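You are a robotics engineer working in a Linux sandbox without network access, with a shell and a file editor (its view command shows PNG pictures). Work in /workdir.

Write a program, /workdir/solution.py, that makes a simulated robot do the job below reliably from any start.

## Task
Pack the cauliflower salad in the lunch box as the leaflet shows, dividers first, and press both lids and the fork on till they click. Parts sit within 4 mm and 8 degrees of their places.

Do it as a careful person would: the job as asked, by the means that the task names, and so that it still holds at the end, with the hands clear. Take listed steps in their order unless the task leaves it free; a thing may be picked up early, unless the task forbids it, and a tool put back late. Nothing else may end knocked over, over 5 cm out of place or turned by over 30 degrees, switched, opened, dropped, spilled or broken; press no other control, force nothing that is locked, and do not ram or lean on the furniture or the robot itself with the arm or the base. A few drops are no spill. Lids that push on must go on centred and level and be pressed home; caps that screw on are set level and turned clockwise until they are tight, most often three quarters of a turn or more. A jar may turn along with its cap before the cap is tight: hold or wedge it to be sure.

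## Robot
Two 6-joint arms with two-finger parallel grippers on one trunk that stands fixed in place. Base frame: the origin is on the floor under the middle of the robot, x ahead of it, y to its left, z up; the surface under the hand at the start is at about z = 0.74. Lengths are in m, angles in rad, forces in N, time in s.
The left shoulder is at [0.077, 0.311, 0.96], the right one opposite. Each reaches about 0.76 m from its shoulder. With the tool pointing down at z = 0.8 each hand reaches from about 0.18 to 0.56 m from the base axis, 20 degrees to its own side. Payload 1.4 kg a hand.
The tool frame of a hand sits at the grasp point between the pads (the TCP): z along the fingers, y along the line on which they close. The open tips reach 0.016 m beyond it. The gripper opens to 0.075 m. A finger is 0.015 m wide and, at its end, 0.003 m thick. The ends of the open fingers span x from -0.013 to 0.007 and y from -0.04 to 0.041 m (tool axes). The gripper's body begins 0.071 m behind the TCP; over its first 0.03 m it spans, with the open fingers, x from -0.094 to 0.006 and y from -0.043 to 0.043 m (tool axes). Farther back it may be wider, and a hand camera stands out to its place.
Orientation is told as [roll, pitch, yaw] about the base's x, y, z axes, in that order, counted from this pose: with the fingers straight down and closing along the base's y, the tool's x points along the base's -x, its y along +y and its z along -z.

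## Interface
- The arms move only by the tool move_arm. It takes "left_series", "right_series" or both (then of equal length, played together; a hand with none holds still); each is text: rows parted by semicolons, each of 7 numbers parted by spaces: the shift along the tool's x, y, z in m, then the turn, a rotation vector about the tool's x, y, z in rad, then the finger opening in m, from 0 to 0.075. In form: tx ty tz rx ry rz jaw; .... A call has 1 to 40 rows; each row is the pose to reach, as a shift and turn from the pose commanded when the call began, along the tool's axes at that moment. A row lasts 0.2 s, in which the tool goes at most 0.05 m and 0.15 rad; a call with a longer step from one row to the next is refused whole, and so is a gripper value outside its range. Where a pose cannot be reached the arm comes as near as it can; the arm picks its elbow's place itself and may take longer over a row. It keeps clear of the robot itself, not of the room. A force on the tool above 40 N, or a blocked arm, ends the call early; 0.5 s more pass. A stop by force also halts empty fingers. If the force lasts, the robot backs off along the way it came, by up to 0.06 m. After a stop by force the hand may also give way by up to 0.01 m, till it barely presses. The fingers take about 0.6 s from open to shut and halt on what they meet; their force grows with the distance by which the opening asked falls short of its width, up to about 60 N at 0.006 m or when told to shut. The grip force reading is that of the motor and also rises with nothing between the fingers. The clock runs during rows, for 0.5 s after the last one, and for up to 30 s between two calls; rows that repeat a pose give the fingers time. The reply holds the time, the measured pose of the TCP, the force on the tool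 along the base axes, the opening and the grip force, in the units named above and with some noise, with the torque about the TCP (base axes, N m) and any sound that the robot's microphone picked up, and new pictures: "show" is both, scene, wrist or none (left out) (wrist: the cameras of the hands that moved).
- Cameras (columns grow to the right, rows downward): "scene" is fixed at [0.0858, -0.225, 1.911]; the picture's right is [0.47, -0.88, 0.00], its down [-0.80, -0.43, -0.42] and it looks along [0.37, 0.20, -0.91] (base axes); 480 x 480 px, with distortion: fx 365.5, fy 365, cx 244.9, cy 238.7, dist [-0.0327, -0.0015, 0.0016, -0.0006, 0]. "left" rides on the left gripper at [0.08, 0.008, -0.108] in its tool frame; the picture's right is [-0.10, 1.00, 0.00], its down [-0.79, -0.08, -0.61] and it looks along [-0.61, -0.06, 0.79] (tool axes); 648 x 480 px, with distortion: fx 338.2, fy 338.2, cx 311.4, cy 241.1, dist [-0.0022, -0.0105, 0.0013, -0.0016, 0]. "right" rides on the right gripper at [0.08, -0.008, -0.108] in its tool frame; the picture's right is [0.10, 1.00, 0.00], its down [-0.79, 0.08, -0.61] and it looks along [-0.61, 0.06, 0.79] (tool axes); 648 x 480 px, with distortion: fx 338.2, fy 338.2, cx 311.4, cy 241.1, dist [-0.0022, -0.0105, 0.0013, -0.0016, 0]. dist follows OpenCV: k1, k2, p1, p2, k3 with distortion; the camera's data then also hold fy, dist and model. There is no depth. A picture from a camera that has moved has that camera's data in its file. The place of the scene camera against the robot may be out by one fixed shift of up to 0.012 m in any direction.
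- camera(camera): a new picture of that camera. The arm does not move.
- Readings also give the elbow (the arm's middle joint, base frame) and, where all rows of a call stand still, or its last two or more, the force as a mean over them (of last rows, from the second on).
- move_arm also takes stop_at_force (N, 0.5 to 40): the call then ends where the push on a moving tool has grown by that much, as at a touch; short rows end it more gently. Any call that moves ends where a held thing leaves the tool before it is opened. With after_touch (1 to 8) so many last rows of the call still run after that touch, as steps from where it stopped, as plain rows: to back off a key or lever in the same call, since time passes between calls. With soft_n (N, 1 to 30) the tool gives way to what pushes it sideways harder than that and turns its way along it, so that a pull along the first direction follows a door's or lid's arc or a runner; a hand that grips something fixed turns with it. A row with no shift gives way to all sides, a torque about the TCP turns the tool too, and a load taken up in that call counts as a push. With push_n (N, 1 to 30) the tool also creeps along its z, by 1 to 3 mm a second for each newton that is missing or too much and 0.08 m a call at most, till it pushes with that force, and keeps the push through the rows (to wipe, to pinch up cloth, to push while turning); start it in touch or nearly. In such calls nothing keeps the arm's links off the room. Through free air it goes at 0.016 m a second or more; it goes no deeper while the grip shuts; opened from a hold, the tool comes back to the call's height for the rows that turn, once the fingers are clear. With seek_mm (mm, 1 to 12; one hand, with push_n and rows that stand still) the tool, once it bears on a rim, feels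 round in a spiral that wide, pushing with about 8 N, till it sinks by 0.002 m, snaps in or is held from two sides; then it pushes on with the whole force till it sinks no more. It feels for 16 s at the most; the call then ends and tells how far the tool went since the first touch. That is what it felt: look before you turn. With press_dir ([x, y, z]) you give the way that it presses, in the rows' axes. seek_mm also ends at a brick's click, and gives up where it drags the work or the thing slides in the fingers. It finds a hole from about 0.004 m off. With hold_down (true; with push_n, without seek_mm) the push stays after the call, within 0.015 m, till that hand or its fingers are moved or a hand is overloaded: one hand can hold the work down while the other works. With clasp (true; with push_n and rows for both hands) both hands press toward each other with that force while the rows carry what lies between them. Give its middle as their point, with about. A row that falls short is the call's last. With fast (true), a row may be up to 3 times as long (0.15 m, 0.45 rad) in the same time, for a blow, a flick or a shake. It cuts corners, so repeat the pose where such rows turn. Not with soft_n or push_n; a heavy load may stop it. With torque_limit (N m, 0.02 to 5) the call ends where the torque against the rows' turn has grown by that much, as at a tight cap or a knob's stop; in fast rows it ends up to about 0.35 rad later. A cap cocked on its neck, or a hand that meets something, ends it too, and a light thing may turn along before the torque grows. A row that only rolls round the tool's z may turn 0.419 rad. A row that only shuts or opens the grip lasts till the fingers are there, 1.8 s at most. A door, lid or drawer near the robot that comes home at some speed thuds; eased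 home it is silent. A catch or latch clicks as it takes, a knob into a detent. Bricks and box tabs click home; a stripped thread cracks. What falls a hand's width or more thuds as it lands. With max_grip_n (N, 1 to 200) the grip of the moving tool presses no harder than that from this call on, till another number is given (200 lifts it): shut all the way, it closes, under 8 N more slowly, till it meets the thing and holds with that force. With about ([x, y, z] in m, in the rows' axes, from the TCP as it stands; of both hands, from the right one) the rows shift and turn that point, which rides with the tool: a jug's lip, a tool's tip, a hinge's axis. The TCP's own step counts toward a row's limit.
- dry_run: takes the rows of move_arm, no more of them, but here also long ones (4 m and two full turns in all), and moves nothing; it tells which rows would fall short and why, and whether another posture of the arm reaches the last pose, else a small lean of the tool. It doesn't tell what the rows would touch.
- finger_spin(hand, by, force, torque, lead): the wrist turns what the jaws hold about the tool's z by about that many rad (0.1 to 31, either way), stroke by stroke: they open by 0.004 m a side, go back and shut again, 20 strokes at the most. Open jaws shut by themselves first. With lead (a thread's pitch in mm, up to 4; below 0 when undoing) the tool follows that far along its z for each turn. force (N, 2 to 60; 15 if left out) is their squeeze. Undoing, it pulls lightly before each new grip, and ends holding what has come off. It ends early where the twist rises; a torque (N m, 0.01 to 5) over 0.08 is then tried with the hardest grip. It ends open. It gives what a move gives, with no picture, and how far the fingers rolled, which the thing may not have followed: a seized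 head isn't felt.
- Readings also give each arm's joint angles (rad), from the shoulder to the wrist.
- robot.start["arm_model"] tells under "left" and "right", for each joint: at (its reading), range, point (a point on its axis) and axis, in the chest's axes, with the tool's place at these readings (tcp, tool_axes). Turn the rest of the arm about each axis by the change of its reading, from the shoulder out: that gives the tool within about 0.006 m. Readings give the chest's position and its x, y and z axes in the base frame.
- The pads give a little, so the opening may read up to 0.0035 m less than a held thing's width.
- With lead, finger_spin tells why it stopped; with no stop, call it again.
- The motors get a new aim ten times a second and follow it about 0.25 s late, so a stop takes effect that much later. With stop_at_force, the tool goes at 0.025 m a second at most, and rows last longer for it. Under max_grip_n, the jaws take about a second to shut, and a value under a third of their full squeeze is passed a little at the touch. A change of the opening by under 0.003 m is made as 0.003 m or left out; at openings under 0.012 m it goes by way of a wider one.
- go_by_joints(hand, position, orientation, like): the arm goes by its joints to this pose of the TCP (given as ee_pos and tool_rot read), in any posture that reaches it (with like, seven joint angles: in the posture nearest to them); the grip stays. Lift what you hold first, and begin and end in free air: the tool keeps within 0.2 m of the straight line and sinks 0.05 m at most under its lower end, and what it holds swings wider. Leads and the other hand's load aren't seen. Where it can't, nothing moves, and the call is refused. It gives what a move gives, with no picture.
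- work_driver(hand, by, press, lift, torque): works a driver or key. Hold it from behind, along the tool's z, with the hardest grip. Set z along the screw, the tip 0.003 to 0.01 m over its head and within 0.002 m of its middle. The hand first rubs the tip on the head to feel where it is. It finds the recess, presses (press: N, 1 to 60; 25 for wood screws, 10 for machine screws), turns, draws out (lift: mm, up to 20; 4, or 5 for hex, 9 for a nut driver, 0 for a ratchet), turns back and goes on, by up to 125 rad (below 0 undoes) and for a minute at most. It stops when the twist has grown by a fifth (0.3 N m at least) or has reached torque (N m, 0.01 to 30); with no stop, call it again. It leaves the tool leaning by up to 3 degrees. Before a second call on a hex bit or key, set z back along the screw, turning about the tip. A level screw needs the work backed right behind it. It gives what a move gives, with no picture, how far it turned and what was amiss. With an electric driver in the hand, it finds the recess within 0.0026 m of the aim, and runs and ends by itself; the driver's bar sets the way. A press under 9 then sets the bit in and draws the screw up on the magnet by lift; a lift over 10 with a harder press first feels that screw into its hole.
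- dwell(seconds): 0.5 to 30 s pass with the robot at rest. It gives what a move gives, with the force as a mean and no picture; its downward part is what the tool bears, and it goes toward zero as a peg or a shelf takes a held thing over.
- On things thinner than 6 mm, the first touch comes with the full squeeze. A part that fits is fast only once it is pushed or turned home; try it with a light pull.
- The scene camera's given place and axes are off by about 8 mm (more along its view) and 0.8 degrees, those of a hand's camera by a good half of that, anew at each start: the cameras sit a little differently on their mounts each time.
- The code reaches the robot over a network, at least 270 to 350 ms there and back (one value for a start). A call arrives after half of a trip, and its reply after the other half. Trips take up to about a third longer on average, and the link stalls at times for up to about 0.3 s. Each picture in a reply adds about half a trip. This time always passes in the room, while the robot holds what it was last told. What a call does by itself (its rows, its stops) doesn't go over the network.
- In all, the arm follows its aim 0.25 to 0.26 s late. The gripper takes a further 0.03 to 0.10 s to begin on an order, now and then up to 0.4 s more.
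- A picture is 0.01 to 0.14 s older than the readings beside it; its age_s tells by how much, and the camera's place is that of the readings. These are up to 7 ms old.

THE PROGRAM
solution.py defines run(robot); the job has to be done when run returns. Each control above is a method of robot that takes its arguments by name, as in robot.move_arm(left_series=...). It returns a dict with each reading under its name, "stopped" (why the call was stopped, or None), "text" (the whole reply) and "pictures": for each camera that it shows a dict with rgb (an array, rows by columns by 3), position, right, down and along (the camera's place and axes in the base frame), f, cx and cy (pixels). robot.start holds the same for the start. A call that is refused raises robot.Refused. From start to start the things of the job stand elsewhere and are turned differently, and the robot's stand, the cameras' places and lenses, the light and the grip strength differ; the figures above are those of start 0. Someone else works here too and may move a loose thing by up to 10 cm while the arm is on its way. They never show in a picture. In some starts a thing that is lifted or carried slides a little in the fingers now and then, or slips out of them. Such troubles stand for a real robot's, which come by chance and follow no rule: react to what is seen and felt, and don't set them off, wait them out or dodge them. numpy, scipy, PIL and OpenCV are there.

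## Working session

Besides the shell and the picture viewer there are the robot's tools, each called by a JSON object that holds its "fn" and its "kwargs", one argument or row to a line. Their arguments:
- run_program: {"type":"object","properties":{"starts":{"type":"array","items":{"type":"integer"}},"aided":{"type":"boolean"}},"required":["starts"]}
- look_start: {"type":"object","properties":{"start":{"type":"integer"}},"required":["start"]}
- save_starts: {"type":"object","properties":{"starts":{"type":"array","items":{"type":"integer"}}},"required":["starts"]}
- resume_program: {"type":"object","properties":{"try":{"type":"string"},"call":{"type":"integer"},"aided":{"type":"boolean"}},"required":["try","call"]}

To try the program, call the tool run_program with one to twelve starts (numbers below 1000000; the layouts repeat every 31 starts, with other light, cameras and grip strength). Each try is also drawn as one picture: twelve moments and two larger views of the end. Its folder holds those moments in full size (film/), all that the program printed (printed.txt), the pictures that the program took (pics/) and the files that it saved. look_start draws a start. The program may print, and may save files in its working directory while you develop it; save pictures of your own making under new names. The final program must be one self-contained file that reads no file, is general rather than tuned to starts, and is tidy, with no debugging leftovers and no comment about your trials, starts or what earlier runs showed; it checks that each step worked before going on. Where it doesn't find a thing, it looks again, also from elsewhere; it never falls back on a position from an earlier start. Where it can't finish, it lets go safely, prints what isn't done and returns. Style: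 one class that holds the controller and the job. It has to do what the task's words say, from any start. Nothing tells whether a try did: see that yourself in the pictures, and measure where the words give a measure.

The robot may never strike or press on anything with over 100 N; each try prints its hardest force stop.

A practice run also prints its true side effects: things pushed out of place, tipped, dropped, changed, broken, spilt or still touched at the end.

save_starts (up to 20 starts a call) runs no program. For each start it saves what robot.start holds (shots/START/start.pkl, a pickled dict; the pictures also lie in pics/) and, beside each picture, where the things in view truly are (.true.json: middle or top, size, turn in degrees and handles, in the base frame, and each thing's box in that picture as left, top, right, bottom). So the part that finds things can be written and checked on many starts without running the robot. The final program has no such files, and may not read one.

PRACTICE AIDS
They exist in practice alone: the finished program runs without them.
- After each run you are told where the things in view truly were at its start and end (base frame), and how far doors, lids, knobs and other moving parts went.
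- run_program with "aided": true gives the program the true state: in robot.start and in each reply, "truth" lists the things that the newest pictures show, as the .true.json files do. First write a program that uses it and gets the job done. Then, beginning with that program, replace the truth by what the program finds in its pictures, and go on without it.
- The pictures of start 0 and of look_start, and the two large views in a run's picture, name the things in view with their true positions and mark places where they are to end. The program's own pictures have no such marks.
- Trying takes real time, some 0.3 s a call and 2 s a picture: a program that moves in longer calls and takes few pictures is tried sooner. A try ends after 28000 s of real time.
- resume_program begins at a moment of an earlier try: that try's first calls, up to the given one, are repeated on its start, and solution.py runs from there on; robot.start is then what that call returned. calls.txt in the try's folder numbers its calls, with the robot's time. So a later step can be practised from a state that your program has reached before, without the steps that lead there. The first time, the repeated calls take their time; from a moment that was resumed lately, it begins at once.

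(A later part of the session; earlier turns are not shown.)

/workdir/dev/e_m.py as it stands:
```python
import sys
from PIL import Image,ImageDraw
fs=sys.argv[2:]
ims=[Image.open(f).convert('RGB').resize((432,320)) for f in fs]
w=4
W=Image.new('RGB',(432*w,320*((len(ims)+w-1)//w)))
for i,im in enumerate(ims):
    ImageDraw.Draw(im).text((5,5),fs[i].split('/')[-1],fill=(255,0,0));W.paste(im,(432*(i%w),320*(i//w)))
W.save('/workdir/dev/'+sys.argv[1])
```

{"fn": "run_program", "kwargs": {
  "starts": [508,509,510,511,512,513,514,515,516,517,518,519],
  "aided": false
}}

```text
start 508: the program ran to its end; ended at 1980 s after 822 calls; force stops 0; side effects: none; picture: runs/076_start508/film.png
truly, at the start (base frame, m): lunch box middle [0.503, 0.072, 0.765], turned -90.0 degrees; divider middle [0.393, -0.151, 0.767], turned -109.0 degrees; divider middle [0.435, -0.165, 0.767], turned -109.0 degrees; raw floret middle [0.472, 0.483, 0.765], turned -90.0 degrees; raw floret middle [0.452, 0.375, 0.765], turned -42.0 degrees; raw floret middle [0.355, 0.566, 0.757], turned -150.0 degrees; raw floret middle [0.529, 0.584, 0.757], turned 92.0 degrees; raw floret middle [0.636, 0.57, 0.757], turned -59.0 degrees; raw floret middle [0.622, 0.368, 0.765], turned 58.0 degrees; cucumber chunk middle [0.499, 0.233, 0.752], turned -168.0 degrees; cucumber chunk middle [0.551, 0.357, 0.76], turned -29.0 degrees; cucumber chunk middle [0.631, 0.476, 0.76], turned 100.0 degrees; sweet corn cup middle [0.404, 0.242, 0.759], turned 175.0 degrees; dressing pot middle [0.366, 0.32, 0.758], turned -65.0 degrees; dressing pot lid middle [0.369, 0.451, 0.746], turned 117.0 degrees; lunch box lid middle [0.583, -0.282, 0.754], turned -97.0 degrees
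truly, at the end (base frame, m): lunch box middle [0.508, 0.07, 0.765], turned -90.0 degrees; divider middle [0.508, 0.024, 0.766], turned -180.0 degrees; divider middle [0.507, 0.081, 0.766], turned -180.0 degrees; raw floret middle [0.458, 0.163, 0.761], turned 158.0 degrees; raw floret middle [0.559, 0.16, 0.761], turned -130.0 degrees; raw floret middle [0.508, 0.109, 0.761], turned 119.0 degrees; raw floret middle [0.458, 0.11, 0.761], turned 31.0 degrees; raw floret middle [0.507, 0.159, 0.761], turned -159.0 degrees; raw floret middle [0.558, 0.107, 0.761], turned -18.0 degrees; cucumber chunk middle [0.558, 0.054, 0.756], turned 42.0 degrees; cucumber chunk middle [0.457, 0.053, 0.756], turned -119.0 degrees; cucumber chunk middle [0.507, 0.053, 0.756], turned -8.0 degrees; sweet corn cup middle [0.469, -0.011, 0.763], turned 86.0 degrees; dressing pot middle [0.548, -0.011, 0.762], turned -95.0 degrees; dressing pot lid middle [0.548, -0.011, 0.778], turned 58.0 degrees; lunch box lid middle [0.508, 0.07, 0.797], turned -90.0 degrees
The lunch box is packed and shut, with the fork on it.

start 509: the program ran to its end; ended at 1648 s after 650 calls; force stops 0; side effects: none; picture: runs/076_start509/film.png
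truly, at the start (base frame, m): lunch box middle [0.404, -0.027, 0.765], turned -89.0 degrees; divider middle [0.248, -0.328, 0.767], turned -73.0 degrees; divider middle [0.29, -0.315, 0.767], turned -73.0 degrees; raw floret middle [0.344, 0.481, 0.757], turned -83.0 degrees; raw floret middle [0.345, 0.13, 0.757], turned 5.0 degrees; raw floret middle [0.524, 0.383, 0.765], turned 4.0 degrees; raw floret middle [0.437, 0.491, 0.757], turned 14.0 degrees; raw floret middle [0.541, 0.467, 0.757], turned -4.0 degrees; raw floret middle [0.255, 0.268, 0.757], turned 167.0 degrees; cucumber chunk middle [0.364, 0.2, 0.76], turned 145.0 degrees; cucumber chunk middle [0.513, 0.311, 0.76], turned -70.0 degrees; cucumber chunk middle [0.295, 0.195, 0.752], turned -86.0 degrees; sweet corn cup middle [0.26, 0.117, 0.759], turned 177.0 degrees; dressing pot middle [0.224, 0.193, 0.758], turned -168.0 degrees; dressing pot lid middle [0.265, 0.365, 0.746], turned 15.0 degrees; lunch box lid middle [0.486, -0.394, 0.754], turned -93.0 degrees
truly, at the end (base frame, m): lunch box middle [0.401, -0.021, 0.765], turned -88.0 degrees; divider middle [0.403, -0.067, 0.766], turned 2.0 degrees; divider middle [0.401, -0.011, 0.766], turned 2.0 degrees; raw floret middle [0.349, 0.015, 0.761], turned -36.0 degrees; raw floret middle [0.45, 0.066, 0.761], turned -176.0 degrees; raw floret middle [0.349, 0.064, 0.761], turned -175.0 degrees; raw floret middle [0.402, 0.016, 0.761], turned -76.0 degrees; raw floret middle [0.398, 0.066, 0.761], turned -91.0 degrees; raw floret middle [0.451, 0.016, 0.761], turned 3.0 degrees; cucumber chunk middle [0.452, -0.039, 0.756], turned 56.0 degrees; cucumber chunk middle [0.353, -0.042, 0.756], turned 128.0 degrees; sweet corn cup middle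 [0.364, -0.103, 0.763], turned -91.0 degrees; dressing pot lid middle [0.443, -0.101, 0.778], turned -132.0 degrees; lunch box lid middle [0.401, -0.021, 0.797], turned -89.0 degrees; picnic fork middle [0.401, -0.027, 0.812], turned -88.0 degrees; divider rack middle [0.273, -0.321, 0.748], turned -72.0 degrees
The lunch box is packed and shut, with the fork on it.

start 510: the program ran to its end; ended at 2219 s after 907 calls; force stops 0; side effects: none; picture: runs/076_start510/film.png
truly, at the start (base frame, m): lunch box middle [0.536, -0.075, 0.765], turned -81.0 degrees; divider middle [0.415, -0.371, 0.767], turned -111.0 degrees; divider middle [0.456, -0.387, 0.767], turned -111.0 degrees; raw floret middle [0.522, 0.334, 0.765], turned -90.0 degrees; raw floret middle [0.598, 0.185, 0.765], turned 148.0 degrees; raw floret middle [0.534, 0.423, 0.757], turned 25.0 degrees; raw floret middle [0.534, 0.235, 0.765], turned -87.0 degrees; raw floret middle [0.598, 0.257, 0.765], turned 98.0 degrees; raw floret middle [0.57, 0.099, 0.757], turned -4.0 degrees; cucumber chunk middle [0.389, 0.055, 0.752], turned -144.0 degrees; cucumber chunk middle [0.642, 0.4, 0.752], turned -117.0 degrees; cucumber chunk middle [0.677, 0.234, 0.76], turned -44.0 degrees; sweet corn cup middle [0.424, 0.157, 0.759], turned 22.0 degrees; dressing pot middle [0.405, 0.285, 0.758], turned -11.0 degrees; dressing pot lid middle [0.402, 0.367, 0.746], turned 161.0 degrees; lunch box lid middle [0.615, -0.466, 0.754], turned -95.0 degrees
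truly, at the end (base frame, m): lunch box middle [0.531, -0.076, 0.765], turned -81.0 degrees; divider middle [0.53, -0.065, 0.766], turned -171.0 degrees; divider middle [0.538, -0.121, 0.766], turned -171.0 degrees; raw floret middle [0.515, 0.011, 0.761], turned -80.0 degrees; raw floret middle [0.574, -0.03, 0.761], turned 64.0 degrees; raw floret middle [0.524, -0.038, 0.761], turned -55.0 degrees; raw floret middle [0.464, 0.003, 0.761], turned -110.0 degrees; raw floret middle [0.474, -0.045, 0.761], turned 16.0 degrees; raw floret middle [0.567, 0.02, 0.761], turned -40.0 degrees; cucumber chunk middle [0.583, -0.085, 0.756], turned -44.0 degrees; cucumber chunk middle [0.534, -0.092, 0.756], turned 164.0 degrees; cucumber chunk middle [0.484, -0.101, 0.756], turned 40.0 degrees; sweet corn cup middle [0.505, -0.163, 0.763], turned 106.0 degrees; dressing pot middle [0.582, -0.151, 0.762], turned 57.0 degrees; dressing pot lid middle [0.582, -0.151, 0.778], turned 110.0 degrees; lunch box lid middle [0.531, -0.076, 0.797], turned -81.0 degrees
The lunch box is packed and shut, with the fork on it.

start 511: the program ran to its end; ended at 2031 s after 850 calls; force stops 0; side effects: none; picture: runs/076_start511/film.png
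truly, at the start (base frame, m): lunch box middle [0.503, -0.128, 0.765], turned -90.0 degrees; divider middle [0.368, -0.399, 0.767], turned -70.0 degrees; divider middle [0.409, -0.384, 0.767], turned -70.0 degrees; raw floret middle [0.653, 0.371, 0.757], turned -122.0 degrees; raw floret middle [0.516, 0.288, 0.765], turned -168.0 degrees; raw floret middle [0.47, 0.383, 0.757], turned -42.0 degrees; raw floret middle [0.544, 0.037, 0.757], turned -176.0 degrees; raw floret middle [0.563, 0.379, 0.757], turned 29.0 degrees; raw floret middle [0.428, 0.07, 0.757], turned -174.0 degrees; cucumber chunk middle [0.46, 0.149, 0.76], turned 114.0 degrees; cucumber chunk middle [0.348, 0.118, 0.752], turned -105.0 degrees; cucumber chunk middle [0.589, 0.176, 0.76], turned -146.0 degrees; sweet corn cup middle [0.348, 0.005, 0.759], turned -113.0 degrees; dressing pot middle [0.346, 0.193, 0.758], turned 152.0 degrees; dressing pot lid middle [0.37, 0.349, 0.746], turned 97.0 degrees; lunch box lid middle [0.59, -0.5, 0.754], turned -89.0 degrees
truly, at the end (base frame, m): lunch box middle [0.504, -0.126, 0.765], turned -90.0 degrees; divider middle [0.504, -0.172, 0.766], turned 0.0 degrees; divider middle [0.504, -0.115, 0.766], turned 0.0 degrees; raw floret middle [0.503, -0.086, 0.761], turned 146.0 degrees; raw floret middle [0.453, -0.037, 0.761], turned 177.0 degrees; raw floret middle [0.504, -0.035, 0.761], turned 124.0 degrees; raw floret middle [0.557, -0.037, 0.761], turned -161.0 degrees; raw floret middle [0.452, -0.086, 0.761], turned 29.0 degrees; raw floret middle [0.556, -0.086, 0.761], turned -172.0 degrees; cucumber chunk middle [0.454, -0.143, 0.756], turned -14.0 degrees; sweet corn cup middle [0.465, -0.207, 0.763], turned -23.0 degrees;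 dressing pot middle [0.544, -0.207, 0.762], turned 152.0 degrees; dressing pot lid middle [0.544, -0.207, 0.778], turned 142.0 degrees; lunch box lid middle [0.504, -0.126, 0.797], turned -90.0 degrees; picnic fork middle [0.504, -0.131, 0.812], turned -91.0 degrees; divider rack middle [0.389, -0.391, 0.748], turned -70.0 degrees
The lunch box is packed and shut, with the fork on it.

start 512: the program ran to its end; ended at 2219 s after 913 calls; force stops 0; side effects: none; picture: runs/076_start512/film.png
truly, at the start (base frame, m): lunch box middle [0.583, -0.034, 0.765], turned -87.0 degrees; divider middle [0.477, -0.309, 0.767], turned -78.0 degrees; divider middle [0.52, -0.3, 0.767], turned -78.0 degrees; raw floret middle [0.494, 0.479, 0.757], turned -144.0 degrees; raw floret middle [0.708, 0.232, 0.765], turned -12.0 degrees; raw floret middle [0.724, 0.383, 0.765], turned 4.0 degrees; raw floret middle [0.437, 0.086, 0.757], turned 60.0 degrees; raw floret middle [0.648, 0.307, 0.765], turned 98.0 degrees; raw floret middle [0.552, 0.294, 0.765], turned 163.0 degrees; cucumber chunk middle [0.57, 0.134, 0.752], turned -22.0 degrees; cucumber chunk middle [0.515, 0.409, 0.756], turned 178.0 degrees; cucumber chunk middle [0.653, 0.129, 0.752], turned -10.0 degrees; sweet corn cup middle [0.486, 0.182, 0.759], turned -87.0 degrees; dressing pot middle [0.446, 0.262, 0.758], turned 18.0 degrees; dressing pot lid middle [0.44, 0.386, 0.746], turned 124.0 degrees; lunch box lid middle [0.673, -0.415, 0.754], turned -89.0 degrees
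truly, at the end (base frame, m): lunch box middle [0.55, -0.031, 0.765], turned -87.0 degrees; divider middle [0.553, -0.077, 0.766], turned 3.0 degrees; divider middle [0.55, -0.02, 0.766], turned 3.0 degrees; raw floret middle [0.544, 0.057, 0.761], turned 37.0 degrees; raw floret middle [0.598, 0.011, 0.761], turned -122.0 degrees; raw floret middle [0.496, 0.006, 0.761], turned 4.0 degrees; raw floret middle [0.596, 0.061, 0.761], turned 107.0 degrees; raw floret middle [0.494, 0.056, 0.761], turned -3.0 degrees; raw floret middle [0.548, 0.008, 0.761], turned 133.0 degrees; cucumber chunk middle [0.602, -0.045, 0.756], turned 41.0 degrees; cucumber chunk middle [0.55, -0.05, 0.756], turned 18.0 degrees; cucumber chunk middle [0.5, -0.051, 0.756], turned -70.0 degrees; sweet corn cup middle [0.515, -0.115, 0.763], turned 156.0 degrees; dressing pot middle [0.594, -0.11, 0.762], turned -27.0 degrees; dressing pot lid middle [0.594, -0.11, 0.778], turned 112.0 degrees; lunch box lid middle [0.55, -0.031, 0.797], turned -87.0 degrees
The lunch box is packed and shut, with the fork on it.

start 513: the program ran to its end; ended at 2369 s after 945 calls; force stops 0; side effects: none; picture: runs/076_start513/film.png
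truly, at the start (base frame, m): lunch box middle [0.504, -0.026, 0.765], turned -90.0 degrees; divider middle [0.383, -0.244, 0.767], turned -91.0 degrees; divider middle [0.427, -0.244, 0.767], turned -91.0 degrees; raw floret middle [0.472, 0.383, 0.765], turned -90.0 degrees; raw floret middle [0.645, 0.261, 0.765], turned -163.0 degrees; raw floret middle [0.391, 0.431, 0.757], turned 2.0 degrees; raw floret middle [0.518, 0.312, 0.765], turned -43.0 degrees; raw floret middle [0.546, 0.144, 0.757], turned 88.0 degrees; raw floret middle [0.506, 0.226, 0.765], turned -31.0 degrees; cucumber chunk middle [0.357, 0.106, 0.752], turned -61.0 degrees; cucumber chunk middle [0.464, 0.485, 0.752], turned 31.0 degrees; cucumber chunk middle [0.619, 0.436, 0.757], turned -21.0 degrees; sweet corn cup middle [0.352, 0.221, 0.759], turned 134.0 degrees; dressing pot middle [0.465, 0.147, 0.758], turned -92.0 degrees; dressing pot lid middle [0.371, 0.305, 0.746], turned 86.0 degrees; lunch box lid middle [0.561, -0.395, 0.754], turned -94.0 degrees
truly, at the end (base frame, m): lunch box middle [0.506, -0.023, 0.765], turned -89.0 degrees; divider middle [0.506, -0.069, 0.766], turned -179.0 degrees; divider middle [0.506, -0.012, 0.766], turned -179.0 degrees; raw floret middle [0.455, 0.017, 0.761], turned -89.0 degrees; raw floret middle [0.557, 0.019, 0.761], turned -179.0 degrees; raw floret middle [0.504, 0.066, 0.761], turned -88.0 degrees; raw floret middle [0.456, 0.066, 0.761], turned -162.0 degrees; raw floret middle [0.556, 0.065, 0.761], turned 117.0 degrees; raw floret middle [0.506, 0.015, 0.761], turned 4.0 degrees; cucumber chunk middle [0.556, -0.04, 0.756], turned 29.0 degrees; cucumber chunk middle [0.457, -0.043, 0.756], turned -140.0 degrees; sweet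 corn cup middle [0.468, -0.104, 0.763], turned -135.0 degrees; dressing pot lid middle [0.547, -0.103, 0.778], turned 116.0 degrees; lunch box lid middle [0.506, -0.023, 0.797], turned -89.0 degrees; picnic fork middle [0.506, -0.029, 0.812], turned -89.0 degrees; thin pole middle [0.398, -0.705, 0.796], turned -90.0 degrees
The lunch box is packed and shut, with the fork on it.

start 514: the program ran to its end; ended at 1842 s after 746 calls; force stops 0; side effects: none; picture: runs/076_start514/film.png
truly, at the start (base frame, m): lunch box middle [0.455, -0.105, 0.765], turned -92.0 degrees; divider middle [0.322, -0.412, 0.767], turned -123.0 degrees; divider middle [0.359, -0.436, 0.767], turned -123.0 degrees; raw floret middle [0.409, 0.374, 0.757], turned 177.0 degrees; raw floret middle [0.407, 0.064, 0.757], turned -12.0 degrees; raw floret middle [0.574, 0.283, 0.765], turned 4.0 degrees; raw floret middle [0.424, 0.272, 0.765], turned -33.0 degrees; raw floret middle [0.498, 0.207, 0.765], turned 98.0 degrees; raw floret middle [0.609, 0.38, 0.757], turned -128.0 degrees; cucumber chunk middle [0.491, 0.062, 0.752], turned 91.0 degrees; cucumber chunk middle [0.355, 0.159, 0.752], turned -68.0 degrees; cucumber chunk middle [0.546, 0.132, 0.76], turned -58.0 degrees; sweet corn cup middle [0.325, 0.069, 0.759], turned 137.0 degrees; dressing pot middle [0.33, 0.344, 0.758], turned 133.0 degrees; dressing pot lid middle [0.261, 0.214, 0.746], turned -52.0 degrees; lunch box lid middle [0.513, -0.512, 0.754], turned -92.0 degrees
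truly, at the end (base frame, m): lunch box middle [0.454, -0.105, 0.765], turned -92.0 degrees; divider middle [0.455, -0.093, 0.766], turned 178.0 degrees; divider middle [0.453, -0.151, 0.766], turned 178.0 degrees; raw floret middle [0.457, -0.016, 0.761], turned 85.0 degrees; raw floret middle [0.506, -0.017, 0.761], turned 17.0 degrees; raw floret middle [0.404, -0.061, 0.761], turned -88.0 degrees; raw floret middle [0.407, -0.014, 0.761], turned -125.0 degrees; raw floret middle [0.507, -0.07, 0.761], turned -53.0 degrees; raw floret middle [0.456, -0.064, 0.761], turned -10.0 degrees; cucumber chunk middle [0.405, -0.12, 0.756], turned -92.0 degrees; sweet corn cup middle [0.413, -0.185, 0.763], turned 90.0 degrees; dressing pot middle [0.491, -0.188, 0.762], turned 15.0 degrees; dressing pot lid middle [0.491, -0.188, 0.778], turned 172.0 degrees; lunch box lid middle [0.454, -0.105, 0.797], turned -92.0 degrees; picnic fork middle [0.454, -0.11, 0.812], turned -92.0 degrees; divider rack middle [0.34, -0.424, 0.748], turned -124.0 degrees
The lunch box is packed and shut, with the fork on it.

start 515: the program ran to its end; ended at 2041 s after 832 calls; force stops 0; side effects: none; picture: runs/076_start515/film.png
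truly, at the start (base frame, m): lunch box middle [0.448, -0.156, 0.765], turned -88.0 degrees; divider middle [0.315, -0.38, 0.767], turned -87.0 degrees; divider middle [0.359, -0.377, 0.767], turned -87.0 degrees; raw floret middle [0.293, 0.267, 0.757], turned 83.0 degrees; raw floret middle [0.299, 0.176, 0.757], turned 61.0 degrees; raw floret middle [0.574, 0.283, 0.765], turned 4.0 degrees; raw floret middle [0.399, 0.132, 0.765], turned -168.0 degrees; raw floret middle [0.498, 0.207, 0.765], turned 98.0 degrees; raw floret middle [0.542, 0.382, 0.757], turned -147.0 degrees; cucumber chunk middle [0.409, 0.288, 0.76], turned 108.0 degrees; cucumber chunk middle [0.563, 0.219, 0.76], turned 90.0 degrees; cucumber chunk middle [0.574, 0.131, 0.76], turned -28.0 degrees; sweet corn cup middle [0.32, 0.075, 0.759], turned -117.0 degrees; dressing pot middle [0.445, 0.029, 0.758], turned 47.0 degrees; dressing pot lid middle [0.389, 0.374, 0.746], turned 14.0 degrees; lunch box lid middle [0.517, -0.493, 0.754], turned -98.0 degrees
truly, at the end (base frame, m): lunch box middle [0.446, -0.157, 0.765], turned -87.0 degrees; divider middle [0.449, -0.202, 0.766], turned -177.0 degrees; divider middle [0.446, -0.145, 0.766], turned -177.0 degrees; raw floret middle [0.391, -0.119, 0.761], turned 10.0 degrees; raw floret middle [0.442, -0.068, 0.761], turned 22.0 degrees; raw floret middle [0.493, -0.066, 0.761], turned 177.0 degrees; raw floret middle [0.391, -0.069, 0.761], turned 71.0 degrees; raw floret middle [0.444, -0.118, 0.761], turned -157.0 degrees; cucumber chunk middle [0.446, -0.173, 0.756], turned -39.0 degrees; cucumber chunk middle [0.394, -0.176, 0.756], turned 16.0 degrees; sweet corn cup middle [0.411, -0.239, 0.763], turned -26.0 degrees;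 dressing pot middle [0.49, -0.236, 0.762], turned -86.0 degrees; dressing pot lid middle [0.49, -0.236, 0.778], turned 90.0 degrees; lunch box lid middle [0.446, -0.157, 0.797], turned -87.0 degrees; picnic fork middle [0.446, -0.162, 0.812], turned -88.0 degrees; divider rack middle [0.337, -0.379, 0.748], turned -87.0 degrees
The lunch box is packed and shut, with the fork on it.

start 516: the program ran to its end; ended at 2133 s after 831 calls; force stops 0; side effects: none; picture: runs/076_start516/film.png
truly, at the start (base frame, m): lunch box middle [0.49, -0.089, 0.765], turned -90.0 degrees; divider middle [0.349, -0.358, 0.767], turned -79.0 degrees; divider middle [0.393, -0.35, 0.767], turned -79.0 degrees; raw floret middle [0.472, 0.333, 0.765], turned -90.0 degrees; raw floret middle [0.603, 0.436, 0.757], turned 158.0 degrees; raw floret middle [0.624, 0.333, 0.765], turned 4.0 degrees; raw floret middle [0.361, 0.007, 0.757], turned -125.0 degrees; raw floret middle [0.548, 0.257, 0.765], turned 98.0 degrees; raw floret middle [0.535, 0.427, 0.757], turned 10.0 degrees; cucumber chunk middle [0.435, 0.249, 0.76], turned -46.0 degrees; cucumber chunk middle [0.55, 0.09, 0.752], turned 173.0 degrees; cucumber chunk middle [0.676, 0.217, 0.757], turned 78.0 degrees; sweet corn cup middle [0.357, 0.099, 0.759], turned 68.0 degrees; dressing pot middle [0.336, 0.228, 0.758], turned -61.0 degrees; dressing pot lid middle [0.35, 0.423, 0.746], turned -69.0 degrees; lunch box lid middle [0.561, -0.471, 0.754], turned -95.0 degrees
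truly, at the end (base frame, m): lunch box middle [0.488, -0.09, 0.765], turned -90.0 degrees; divider middle [0.488, -0.135, 0.766], turned 180.0 degrees; divider middle [0.488, -0.079, 0.766], turned 0.0 degrees; raw floret middle [0.437, -0.002, 0.761], turned 179.0 degrees; raw floret middle [0.487, -0.052, 0.761], turned 98.0 degrees; raw floret middle [0.437, -0.05, 0.761], turned -10.0 degrees; raw floret middle [0.54, -0.001, 0.761], turned 146.0 degrees; raw floret middle [0.537, -0.05, 0.761], turned -34.0 degrees; raw floret middle [0.488, -0.002, 0.761], turned -6.0 degrees; cucumber chunk middle [0.489, -0.105, 0.756], turned -169.0 degrees; cucumber chunk middle [0.54, -0.107, 0.756], turned -98.0 degrees; cucumber chunk middle [0.439, -0.105, 0.756], turned 168.0 degrees; sweet corn cup middle [0.448, -0.171, 0.763], turned -8.0 degrees; dressing pot middle [0.527, -0.171, 0.762], turned -47.0 degrees; dressing pot lid middle [0.527, -0.171, 0.778], turned 22.0 degrees; lunch box lid middle [0.488, -0.09, 0.797], turned -90.0 degrees
The lunch box is packed and shut, with the fork on it.

start 517: the program ran to its end; ended at 1912 s after 749 calls; force stops 0; side effects: none; picture: runs/076_start517/film.png
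truly, at the start (base frame, m): lunch box middle [0.435, -0.061, 0.765], turned -85.0 degrees; divider middle [0.319, -0.303, 0.767], turned -85.0 degrees; divider middle [0.362, -0.299, 0.767], turned -85.0 degrees; raw floret middle [0.422, 0.383, 0.765], turned -90.0 degrees; raw floret middle [0.562, 0.309, 0.765], turned 125.0 degrees; raw floret middle [0.574, 0.383, 0.765], turned 4.0 degrees; raw floret middle [0.307, 0.45, 0.757], turned -146.0 degrees; raw floret middle [0.491, 0.476, 0.757], turned -98.0 degrees; raw floret middle [0.627, 0.3, 0.757], turned -88.0 degrees; cucumber chunk middle [0.369, 0.272, 0.757], turned 173.0 degrees; cucumber chunk middle [0.596, 0.462, 0.752], turned -59.0 degrees; cucumber chunk middle [0.426, 0.103, 0.752], turned -2.0 degrees; sweet corn cup middle [0.345, 0.143, 0.759], turned -36.0 degrees; dressing pot middle [0.308, 0.274, 0.758], turned 93.0 degrees; dressing pot lid middle [0.297, 0.347, 0.746], turned -104.0 degrees; lunch box lid middle [0.537, -0.419, 0.754], turned -86.0 degrees
truly, at the end (base frame, m): lunch box middle [0.431, -0.06, 0.765], turned -84.0 degrees; divider middle [0.436, -0.105, 0.766], turned -174.0 degrees; divider middle [0.431, -0.048, 0.766], turned -174.0 degrees; raw floret middle [0.371, 0.025, 0.761], turned -175.0 degrees; raw floret middle [0.473, 0.035, 0.761], turned -108.0 degrees; raw floret middle [0.377, -0.025, 0.761], turned -171.0 degrees; raw floret middle [0.422, 0.029, 0.761], turned 87.0 degrees; raw floret middle [0.427, -0.019, 0.761], turned 177.0 degrees; raw floret middle [0.478, -0.016, 0.761], turned -143.0 degrees; cucumber chunk middle [0.383, -0.083, 0.756], turned 0.0 degrees; cucumber chunk middle [0.433, -0.078, 0.756], turned -129.0 degrees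; cucumber chunk middle [0.482, -0.072, 0.756], turned -86.0 degrees; sweet corn cup middle [0.4, -0.144, 0.763], turned 61.0 degrees; dressing pot middle [0.479, -0.135, 0.762], turned 39.0 degrees; dressing pot lid middle [0.479, -0.135, 0.778], turned -175.0 degrees; lunch box lid middle [0.431, -0.06, 0.797], turned -84.0 degrees
The lunch box is packed and shut, with the fork on it.

start 518: the program ran to its end; ended at 2197 s after 894 calls; force stops 0; side effects: none; picture: runs/076_start518/film.png
truly, at the start (base frame, m): lunch box middle [0.504, -0.106, 0.765], turned -90.0 degrees; divider middle [0.397, -0.342, 0.767], turned -86.0 degrees; divider middle [0.441, -0.339, 0.767], turned -86.0 degrees; raw floret middle [0.377, 0.353, 0.757], turned 129.0 degrees; raw floret middle [0.539, 0.418, 0.757], turned -36.0 degrees; raw floret middle [0.624, 0.333, 0.765], turned 4.0 degrees; raw floret middle [0.554, 0.177, 0.765], turned -133.0 degrees; raw floret middle [0.34, 0.213, 0.757], turned -178.0 degrees; raw floret middle [0.473, 0.344, 0.765], turned -1.0 degrees; cucumber chunk middle [0.458, 0.426, 0.752], turned -51.0 degrees; cucumber chunk middle [0.654, 0.432, 0.752], turned 108.0 degrees; cucumber chunk middle [0.401, 0.094, 0.752], turned 2.0 degrees; sweet corn cup middle [0.326, 0.123, 0.759], turned 176.0 degrees; dressing pot middle [0.337, 0.046, 0.758], turned -85.0 degrees; dressing pot lid middle [0.545, 0.076, 0.746], turned 163.0 degrees; lunch box lid middle [0.581, -0.472, 0.754], turned -94.0 degrees
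truly, at the end (base frame, m): lunch box middle [0.511, -0.103, 0.765], turned -92.0 degrees; divider middle [0.51, -0.149, 0.766], turned 178.0 degrees; divider middle [0.511, -0.092, 0.766], turned 178.0 degrees; raw floret middle [0.464, -0.013, 0.761], turned 55.0 degrees; raw floret middle [0.458, -0.063, 0.761], turned -35.0 degrees; raw floret middle [0.512, -0.064, 0.761], turned -31.0 degrees; raw floret middle [0.565, -0.013, 0.761], turned -120.0 degrees; raw floret middle [0.511, -0.015, 0.761], turned 18.0 degrees; raw floret middle [0.565, -0.067, 0.761], turned 12.0 degrees; cucumber chunk middle [0.459, -0.119, 0.756], turned -158.0 degrees; cucumber chunk middle [0.511, -0.12, 0.756], turned -165.0 degrees; cucumber chunk middle [0.562, -0.121, 0.756], turned 77.0 degrees; sweet corn cup middle [0.47, -0.183, 0.763], turned 99.0 degrees; dressing pot middle [0.548, -0.185, 0.762], turned 19.0 degrees; dressing pot lid middle [0.548, -0.185, 0.778], turned 102.0 degrees; lunch box lid middle [0.511, -0.103, 0.797], turned -92.0 degrees
The lunch box is packed and shut, with the fork on it.

start 519: the program ran to its end; ended at 1763 s after 711 calls; force stops 0; side effects: none; picture: runs/076_start519/film.png
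truly, at the start (base frame, m): lunch box middle [0.453, -0.078, 0.765], turned -90.0 degrees; divider middle [0.315, -0.327, 0.767], turned -115.0 degrees; divider middle [0.354, -0.346, 0.767], turned -115.0 degrees; raw floret middle [0.443, 0.094, 0.757], turned -19.0 degrees; raw floret middle [0.461, 0.433, 0.757], turned 52.0 degrees; raw floret middle [0.344, 0.417, 0.757], turned -32.0 degrees; raw floret middle [0.369, 0.144, 0.757], turned -133.0 degrees; raw floret middle [0.498, 0.257, 0.765], turned 98.0 degrees; raw floret middle [0.423, 0.269, 0.765], turned 14.0 degrees; cucumber chunk middle [0.567, 0.411, 0.752], turned 92.0 degrees; cucumber chunk middle [0.473, 0.174, 0.76], turned 160.0 degrees; cucumber chunk middle [0.589, 0.167, 0.76], turned -176.0 degrees; sweet corn cup middle [0.3, 0.061, 0.759], turned 79.0 degrees; dressing pot middle [0.291, 0.155, 0.758], turned -49.0 degrees; dressing pot lid middle [0.328, 0.328, 0.746], turned -93.0 degrees; lunch box lid middle [0.499, -0.443, 0.754], turned -87.0 degrees
truly, at the end (base frame, m): lunch box middle [0.45, -0.079, 0.765], turned -89.0 degrees; divider middle [0.45, -0.068, 0.766], turned -179.0 degrees; divider middle [0.451, -0.125, 0.766], turned -179.0 degrees; raw floret middle [0.5, 0.01, 0.761], turned -110.0 degrees; raw floret middle [0.449, -0.04, 0.761], turned -37.0 degrees; raw floret middle [0.448, 0.011, 0.761], turned -123.0 degrees; raw floret middle [0.5, -0.038, 0.761], turned -162.0 degrees; raw floret middle [0.398, 0.009, 0.761], turned 9.0 degrees; raw floret middle [0.399, -0.04, 0.761], turned 60.0 degrees; sweet corn cup middle [0.412, -0.161, 0.763], turned 170.0 degrees; dressing pot lid middle [0.489, -0.16, 0.778], turned -108.0 degrees; lunch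 box lid middle [0.45, -0.079, 0.797], turned -89.0 degrees; picnic fork middle [0.45, -0.085, 0.812], turned -89.0 degrees; divider rack middle [0.339, -0.338, 0.748], turned -116.0 degrees; thin pole middle [0.348, -0.755, 0.796], turned -90.0 degrees; prep board middle [0.498, 0.257, 0.744], turned -90.0 degrees
The lunch box is packed and shut, with the fork on it.
```

```bash
cd /workdir/dev; cat verify.py; head -3 t073.txt; cat ends.py; ls ../runs/076_start519 ../runs/076_start519/film; for s in $(seq 508 519); do d=../runs/076_start$s; echo "$s dwell $(grep -c dwell $d/calls.txt)"; done; grep -B3 -A2 dwell ../runs/076_start5*/calls.txt | cut -c1-200 | head -60
```

```text
import numpy as np,sys
P={'d':[(0,11.25),(0,-45.75)],'f':[(x,y) for x in(51,-51,0) for y in(89.25,39.25)],'c':[(x,-17.2) for x in(51,-51,0)],'k':[(38.6,-81.1),(-39.1,-81.1)],'F':[(0,-5.7)]}
for row in open(sys.argv[1]).read().strip().split('\n'):
    head,*groups=row.split('|');n,bx,by,yaw=map(float,head.split());a=np.radians(yaw+90);R=np.array([[np.cos(a),np.sin(a)],[-np.sin(a),np.cos(a)]]);out=[]
    for g in groups:
        k,*v=g.split();p=(np.array(v,float).reshape(-1,2)-(bx,by))@R.T
        out.append('%s(%d) %.1f'%(k,len(p),max(np.linalg.norm(np.array(P[k])-q,axis=1).min() for q in p)))
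    print(int(n),*out,sep='  ')
400 501 65 -91|d 500 20 501 76|f 451 107 501 105 501 155 553 103 452 155 552 154|c 449 48 552 46 501 47|k 461 -15 540 -16
401 390 37 -90|d 391 -8 391 49|f 390 126 339 125 388 75 440 126 441 77 340 76|c 390 19 341 20 440 18|k 351 -44 429 -44
432 395 37 -90|d 395 -9 395 48|f 394 126 394 77 445 126 444 76 344 76|c 394 20 345 19 445 20|k 356 -44 435 -44|F 395 32
import sys,glob
from PIL import Image,ImageDraw
run=sys.argv[1];ns=sys.argv[2:];W=Image.new('RGB',(1920,480*((len(ns)+3)//4)))
for i,n in enumerate(ns):
    f=[f for f in sorted(glob.glob('/workdir/runs/%s_start%s/film/*'%(run,n))) if f.split('/')[-1][0].isdigit()][-1]
    im=Image.open(f).convert('RGB');w,h=im.size;im=im.crop((w*.25,h*.2,w*.8,h*.75)).resize((480,480),Image.LANCZOS);ImageDraw.Draw(im).text((5,5),n+' '+f.split('/')[-1],fill=(255,0,0));W.paste(im,(480*(i%4),480*(i//4)))
W.save('/workdir/dev/a.png')
../runs/076_start519:
calls.txt
film
film.png
pics
printed.txt
solution.py

../runs/076_start519/film:
00_0s.png
01_49s.png
02_104s.png
03_169s.png
04_273s.png
05_426s.png
06_594s.png
07_913s.png
08_1073s.png
09_1260s.png
10_1564s.png
11_1763s.png
508 dwell 0
509 dwell 0
510 dwell 0
511 dwell 0
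512 dwell 0
513 dwell 2
514 dwell 0
515 dwell 0
516 dwell 0
517 dwell 0
518 dwell 0
519 dwell 0
../runs/076_start513/calls.txt-182 489.7 s move_arm
../runs/076_start513/calls.txt-183 492.9 s move_arm
../runs/076_start513/calls.txt-184 493.9 s go_by_joints
../runs/076_start513/calls.txt:185 495.2 s dwell
../runs/076_start513/calls.txt-186 499.3 s move_arm
../runs/076_start513/calls.txt-187 499.6 s camera
--
../runs/076_start513/calls.txt-439 1122.7 s move_arm
../runs/076_start513/calls.txt-440 1126.9 s move_arm
../runs/076_start513/calls.txt-441 1127.9 s go_by_joints
../runs/076_start513/calls.txt:442 1129.2 s dwell
../runs/076_start513/calls.txt-443 1131.3 s move_arm
../runs/076_start513/calls.txt-444 1131.6 s camera
```

```bash
cd /workdir/dev; cat > t076.txt <<'EOF'
508 508 70 -90|d 508 24 507 81|f 458 163 559 160 508 109 458 110 507 159 558 107|c 558 54 457 53 507 53|k 469 -11 548 -11
509 401 -21 -88.4|d 403 -67 401 -11|f 349 15 450 66 349 64 402 16 398 66 451 16|c 452 -39 353 -42|k 364 -103 443 -101|F 401 -27
510 531 -76 -81|d 530 -65 538 -121|f 515 11 574 -30 524 -38 464 3 474 -45 567 20|c 583 -85 534 -92 484 -101|k 505 -163 582 -151
511 504 -126 -90|d 504 -172 504 -115|f 503 -86 453 -37 504 -35 557 -37 452 -86 556 -86|c 454 -143|k 465 -207 544 -207|F 504 -131
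512 550 -31 -87|d 553 -77 550 -20|f 544 57 598 11 496 6 596 61 494 56 548 8|c 602 -45 550 -50 500 -51|k 515 -115 594 -110
513 506 -23 -89|d 506 -69 506 -12|f 455 17 557 19 504 66 456 66 556 65 506 15|c 556 -40 457 -43|k 468 -104 547 -103|F 506 -29
514 454 -105 -92|d 455 -93 453 -151|f 457 -16 506 -17 404 -61 407 -14 507 -70 456 -64|c 405 -120|k 413 -185 491 -188|F 454 -110
515 446 -157 -87|d 449 -202 446 -145|f 391 -119 442 -68 493 -66 391 -69 444 -118|c 446 -173 394 -176|k 411 -239 490 -236|F 446 -162
516 488 -90 -90|d 488 -135 488 -79|f 437 -2 487 -52 437 -50 540 -1 537 -50 488 -2|c 489 -105 540 -107 439 -105|k 448 -171 527 -171
517 431 -60 -84|d 436 -105 431 -48|f 371 25 473 35 377 -25 422 29 427 -19 478 -16|c 383 -83 433 -78 482 -72|k 400 -144 479 -135
518 511 -103 -92|d 510 -149 511 -92|f 464 -13 458 -63 512 -64 565 -13 511 -15 565 -67|c 459 -119 511 -120 562 -121|k 470 -183 548 -185
519 450 -79 -89|d 450 -68 451 -125|f 500 10 449 -40 448 11 500 -38 398 9 399 -40|k 412 -161 489 -160|F 450 -85
EOF
python verify.py t076.txt; python ends.py 076 $(seq 508 519); ls ../runs/076_start513/pics | grep png | awk -F_ '$1>160 && $1<215 || $1>415 && $1<470' | tr '\n' ' '; echo; ls ../runs/076_start519/pics | grep png | tail -32 | tr '\n' ' '
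```

```text
508  d(2) 1.0  f(6) 3.9  c(3) 1.6  k(2) 1.4
509  d(2) 1.3  f(6) 3.7  c(2) 3.5  k(2) 1.2  F(1) 0.3
510  d(2) 0.8  f(6) 2.9  c(3) 1.1  k(2) 1.0
511  d(2) 0.2  f(6) 2.0  c(1) 1.0  k(2) 1.4  F(1) 0.7
512  d(2) 0.7  f(6) 1.7  c(3) 2.0  k(2) 1.2
513  d(2) 0.8  f(6) 2.6  c(2) 2.6  k(2) 1.1  F(1) 0.3
514  d(2) 1.0  f(6) 3.0  c(1) 2.6  k(2) 1.4  F(1) 0.7
515  d(2) 1.0  f(5) 2.5  c(2) 2.1  k(2) 1.2  F(1) 0.8
516  d(2) 0.8  f(6) 2.1  c(3) 3.0  k(2) 0.9
517  d(2) 1.4  f(6) 2.0  c(3) 1.5  k(2) 2.0
518  d(2) 0.7  f(6) 3.5  c(3) 1.2  k(2) 1.3
519  d(2) 0.3  f(6) 1.3  k(2) 1.2  F(1) 0.3
161_right.png 164_left.png 166_left.png 169_left.png 172_left.png 184_left.png 193_left.png 197_left.png 206_left.png 208_left.png 420_left.png 424_left.png 432_left.png 434_left.png 450_left.png 465_left.png 467_left.png 469_left.png 
562_right.png 566_right.png 568_right.png 581_right.png 588_right.png 593_right.png 602_right.png 605_left.png 620_left.png 629_left.png 633_right.png 644_right.png 649_right.png 651_right.png 656_right.png 671_right.png 673_right.png 675_right.png 677_right.png 679_right.png 682_right.png 684_right.png 696_right.png 703_right.png 709_right.png 726_right.png 737_right.png 741_right.png 746_right.png 748_right.png 750_right.png 753_right.png 
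```

View /workdir/dev/a.png

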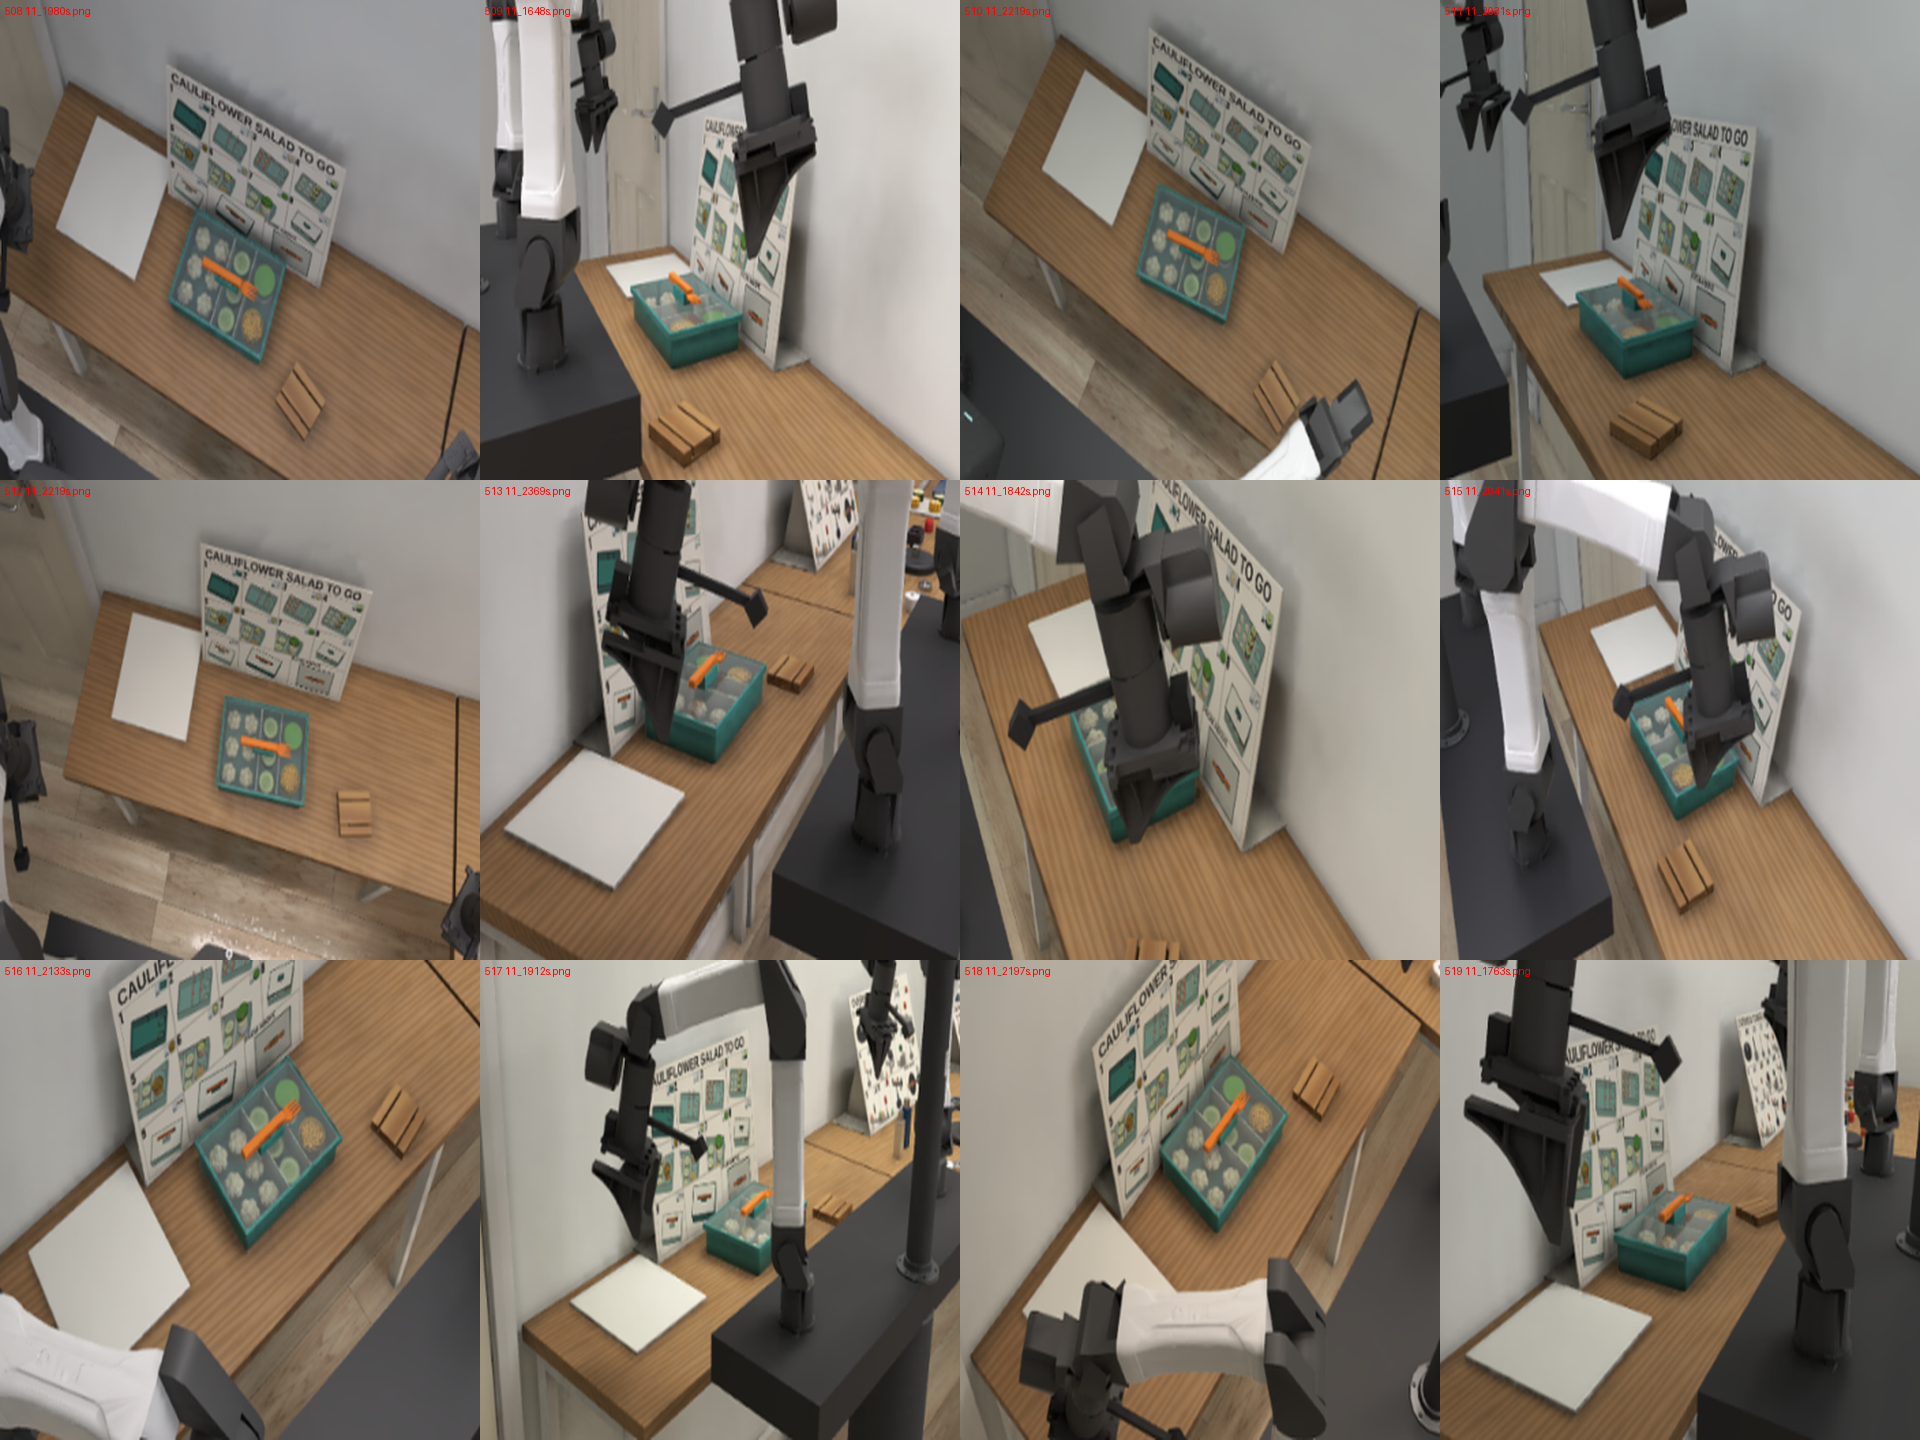

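```bash
cd /workdir/dev; cat > s221.py <<'EOF'
import glob,re,numpy as np,collections
R=[];L=[]
for f in sorted(glob.glob('/workdir/runs/0[4-7]*/dev.txt')):
    rows=open(f).read().split('\n');rev=False;done=any('DONE fork' in r for r in rows);last={}
    for r in rows:
        if 'DONE dressing pot lid' in r: rev=True
        m=re.search(r'INSPECT (\d)',r)
        if m: n=int(m[1]);cur=[];last[n]=cur if rev else None
        m=re.search(r'confirm (floret|cucumber) (\d) sc([\d.]+) .*est\[(.*?)\] t(\d+) TRUE\[(.*?)\] t(\d+)',r)
        if m:
            e=np.array(eval(m[4]))[:2];t=np.array(eval(m[6]))[:2]
            if np.hypot(*(e-t))<8 and int(m[7])<8 and float(m[3])>.25:
                R.append((m[1]=='floret',int(m[2]),*e,*t,rev))
                if int(m[2])>1 and 'cur' in dir(): cur.append((np.hypot(*e),np.hypot(*t)))
    if done and last.get(6) and last.get(3): L.append((f.split('/')[-2],np.array(last[6]),np.array(last[3])))
R=np.array(R,float)
for fl in (1,0):
  for nv in (1,3):
    S=R[(R[:,0]==fl)&(R[:,1]==nv)];d=S[:,2:4]-S[:,4:6];e=np.hypot(*S[:,2:4].T);t=np.hypot(*S[:,4:6].T)
    print('floret' if fl else 'cuc',nv,len(S),'bias',d.mean(0).round(2),'sd',d.std(0).round(2))
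    if nv==3:
      for a,b in((0,2),(2,2.4),(2.4,2.6),(2.6,2.9),(2.9,3.2),(3.2,3.6),(3.6,4)):
        k=(e>=a)&(e<b);print('   est',a,b,k.sum(),'true>3.5',(t[k]>3.5).sum(),'true>4',(t[k]>4).sum())
w=np.array([max(a[:,1].max(),b[:,1].max()) for _,a,b in L]);we=np.array([max(a[:,0].max(),b[:,0].max()) for _,a,b in L])
print(len(L),'worst true per run',np.sort(w).round(1)[-25:]);print('worst est',np.sort(we).round(1)[-25:])
print([n for (n,_,_),x in zip(L,w) if x>3.7])
EOF
python s221.py; python e_m.py a.png $(for n in 172 184 193 432 434 450; do echo ../runs/076_start513/pics/${n}_left.png; done); ls ../runs/076_start508/pics | grep png | tail -30 | tr '\n' ' '; cat ../runs/076_start508/pics/$(ls ../runs/076_start508/pics | grep json | tail -1)
```

```text
floret 1 368 bias [-0.18  0.05] sd [0.77 0.8 ]
floret 3 528 bias [-0.05 -0.29] sd [0.69 0.55]
   est 0 2 355 true>3.5 0 true>4 0
   est 2 2.4 67 true>3.5 1 true>4 0
   est 2.4 2.6 18 true>3.5 1 true>4 0
   est 2.6 2.9 18 true>3.5 0 true>4 0
   est 2.9 3.2 19 true>3.5 0 true>4 0
   est 3.2 3.6 13 true>3.5 5 true>4 1
   est 3.6 4 17 true>3.5 12 true>4 7
cuc 1 98 bias [-0.02 -0.08] sd [0.43 0.54]
cuc 3 188 bias [ 0.1  -0.06] sd [0.47 0.49]
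   est 0 2 133 true>3.5 0 true>4 0
   est 2 2.4 26 true>3.5 0 true>4 0
   est 2.4 2.6 7 true>3.5 0 true>4 0
   est 2.6 2.9 7 true>3.5 1 true>4 0
   est 2.9 3.2 9 true>3.5 1 true>4 0
   est 3.2 3.6 0 true>3.5 0 true>4 0
   est 3.6 4 4 true>3.5 3 true>4 2
26 worst true per run [1.7 1.8 2.  2.  2.  2.2 2.3 2.4 2.4 2.5 2.5 2.5 2.7 2.7 2.7 2.7 2.8 2.9
 3.  3.1 3.2 3.2 3.3 3.5 3.9]
worst est [1.6 1.9 1.9 2.1 2.1 2.1 2.2 2.2 2.3 2.3 2.3 2.4 2.5 2.5 2.5 2.5 2.6 2.7
 2.9 3.  3.  3.  3.  3.1 3.1]
['068_start30']
702_left.png 706_left.png 708_left.png 723_left.png 729_left.png 737_left.png 742_left.png 745_left.png 753_left.png 756_left.png 763_left.png 766_left.png 772_left.png 785_left.png 787_left.png 789_left.png 791_left.png 793_left.png 795_left.png 798_right.png 811_right.png 817_right.png 824_left.png 842_left.png 854_left.png 858_left.png 864_left.png 866_left.png 868_left.png 871_left.png {"position": [0.4161, 0.1333, 0.9762], "right": [0.5966, 0.7994, 0.0698], "down": [0.3527, -0.3394, 0.872], "along": [0.7208, -0.4956, -0.4845], "f": 338.2, "cx": 311.4, "cy": 241.1, "fy": 338.2, "dist": [-0.0022, -0.0105, 0.0013, -0.0016, 0], "model": "radial", "age_s": 0.04}
```

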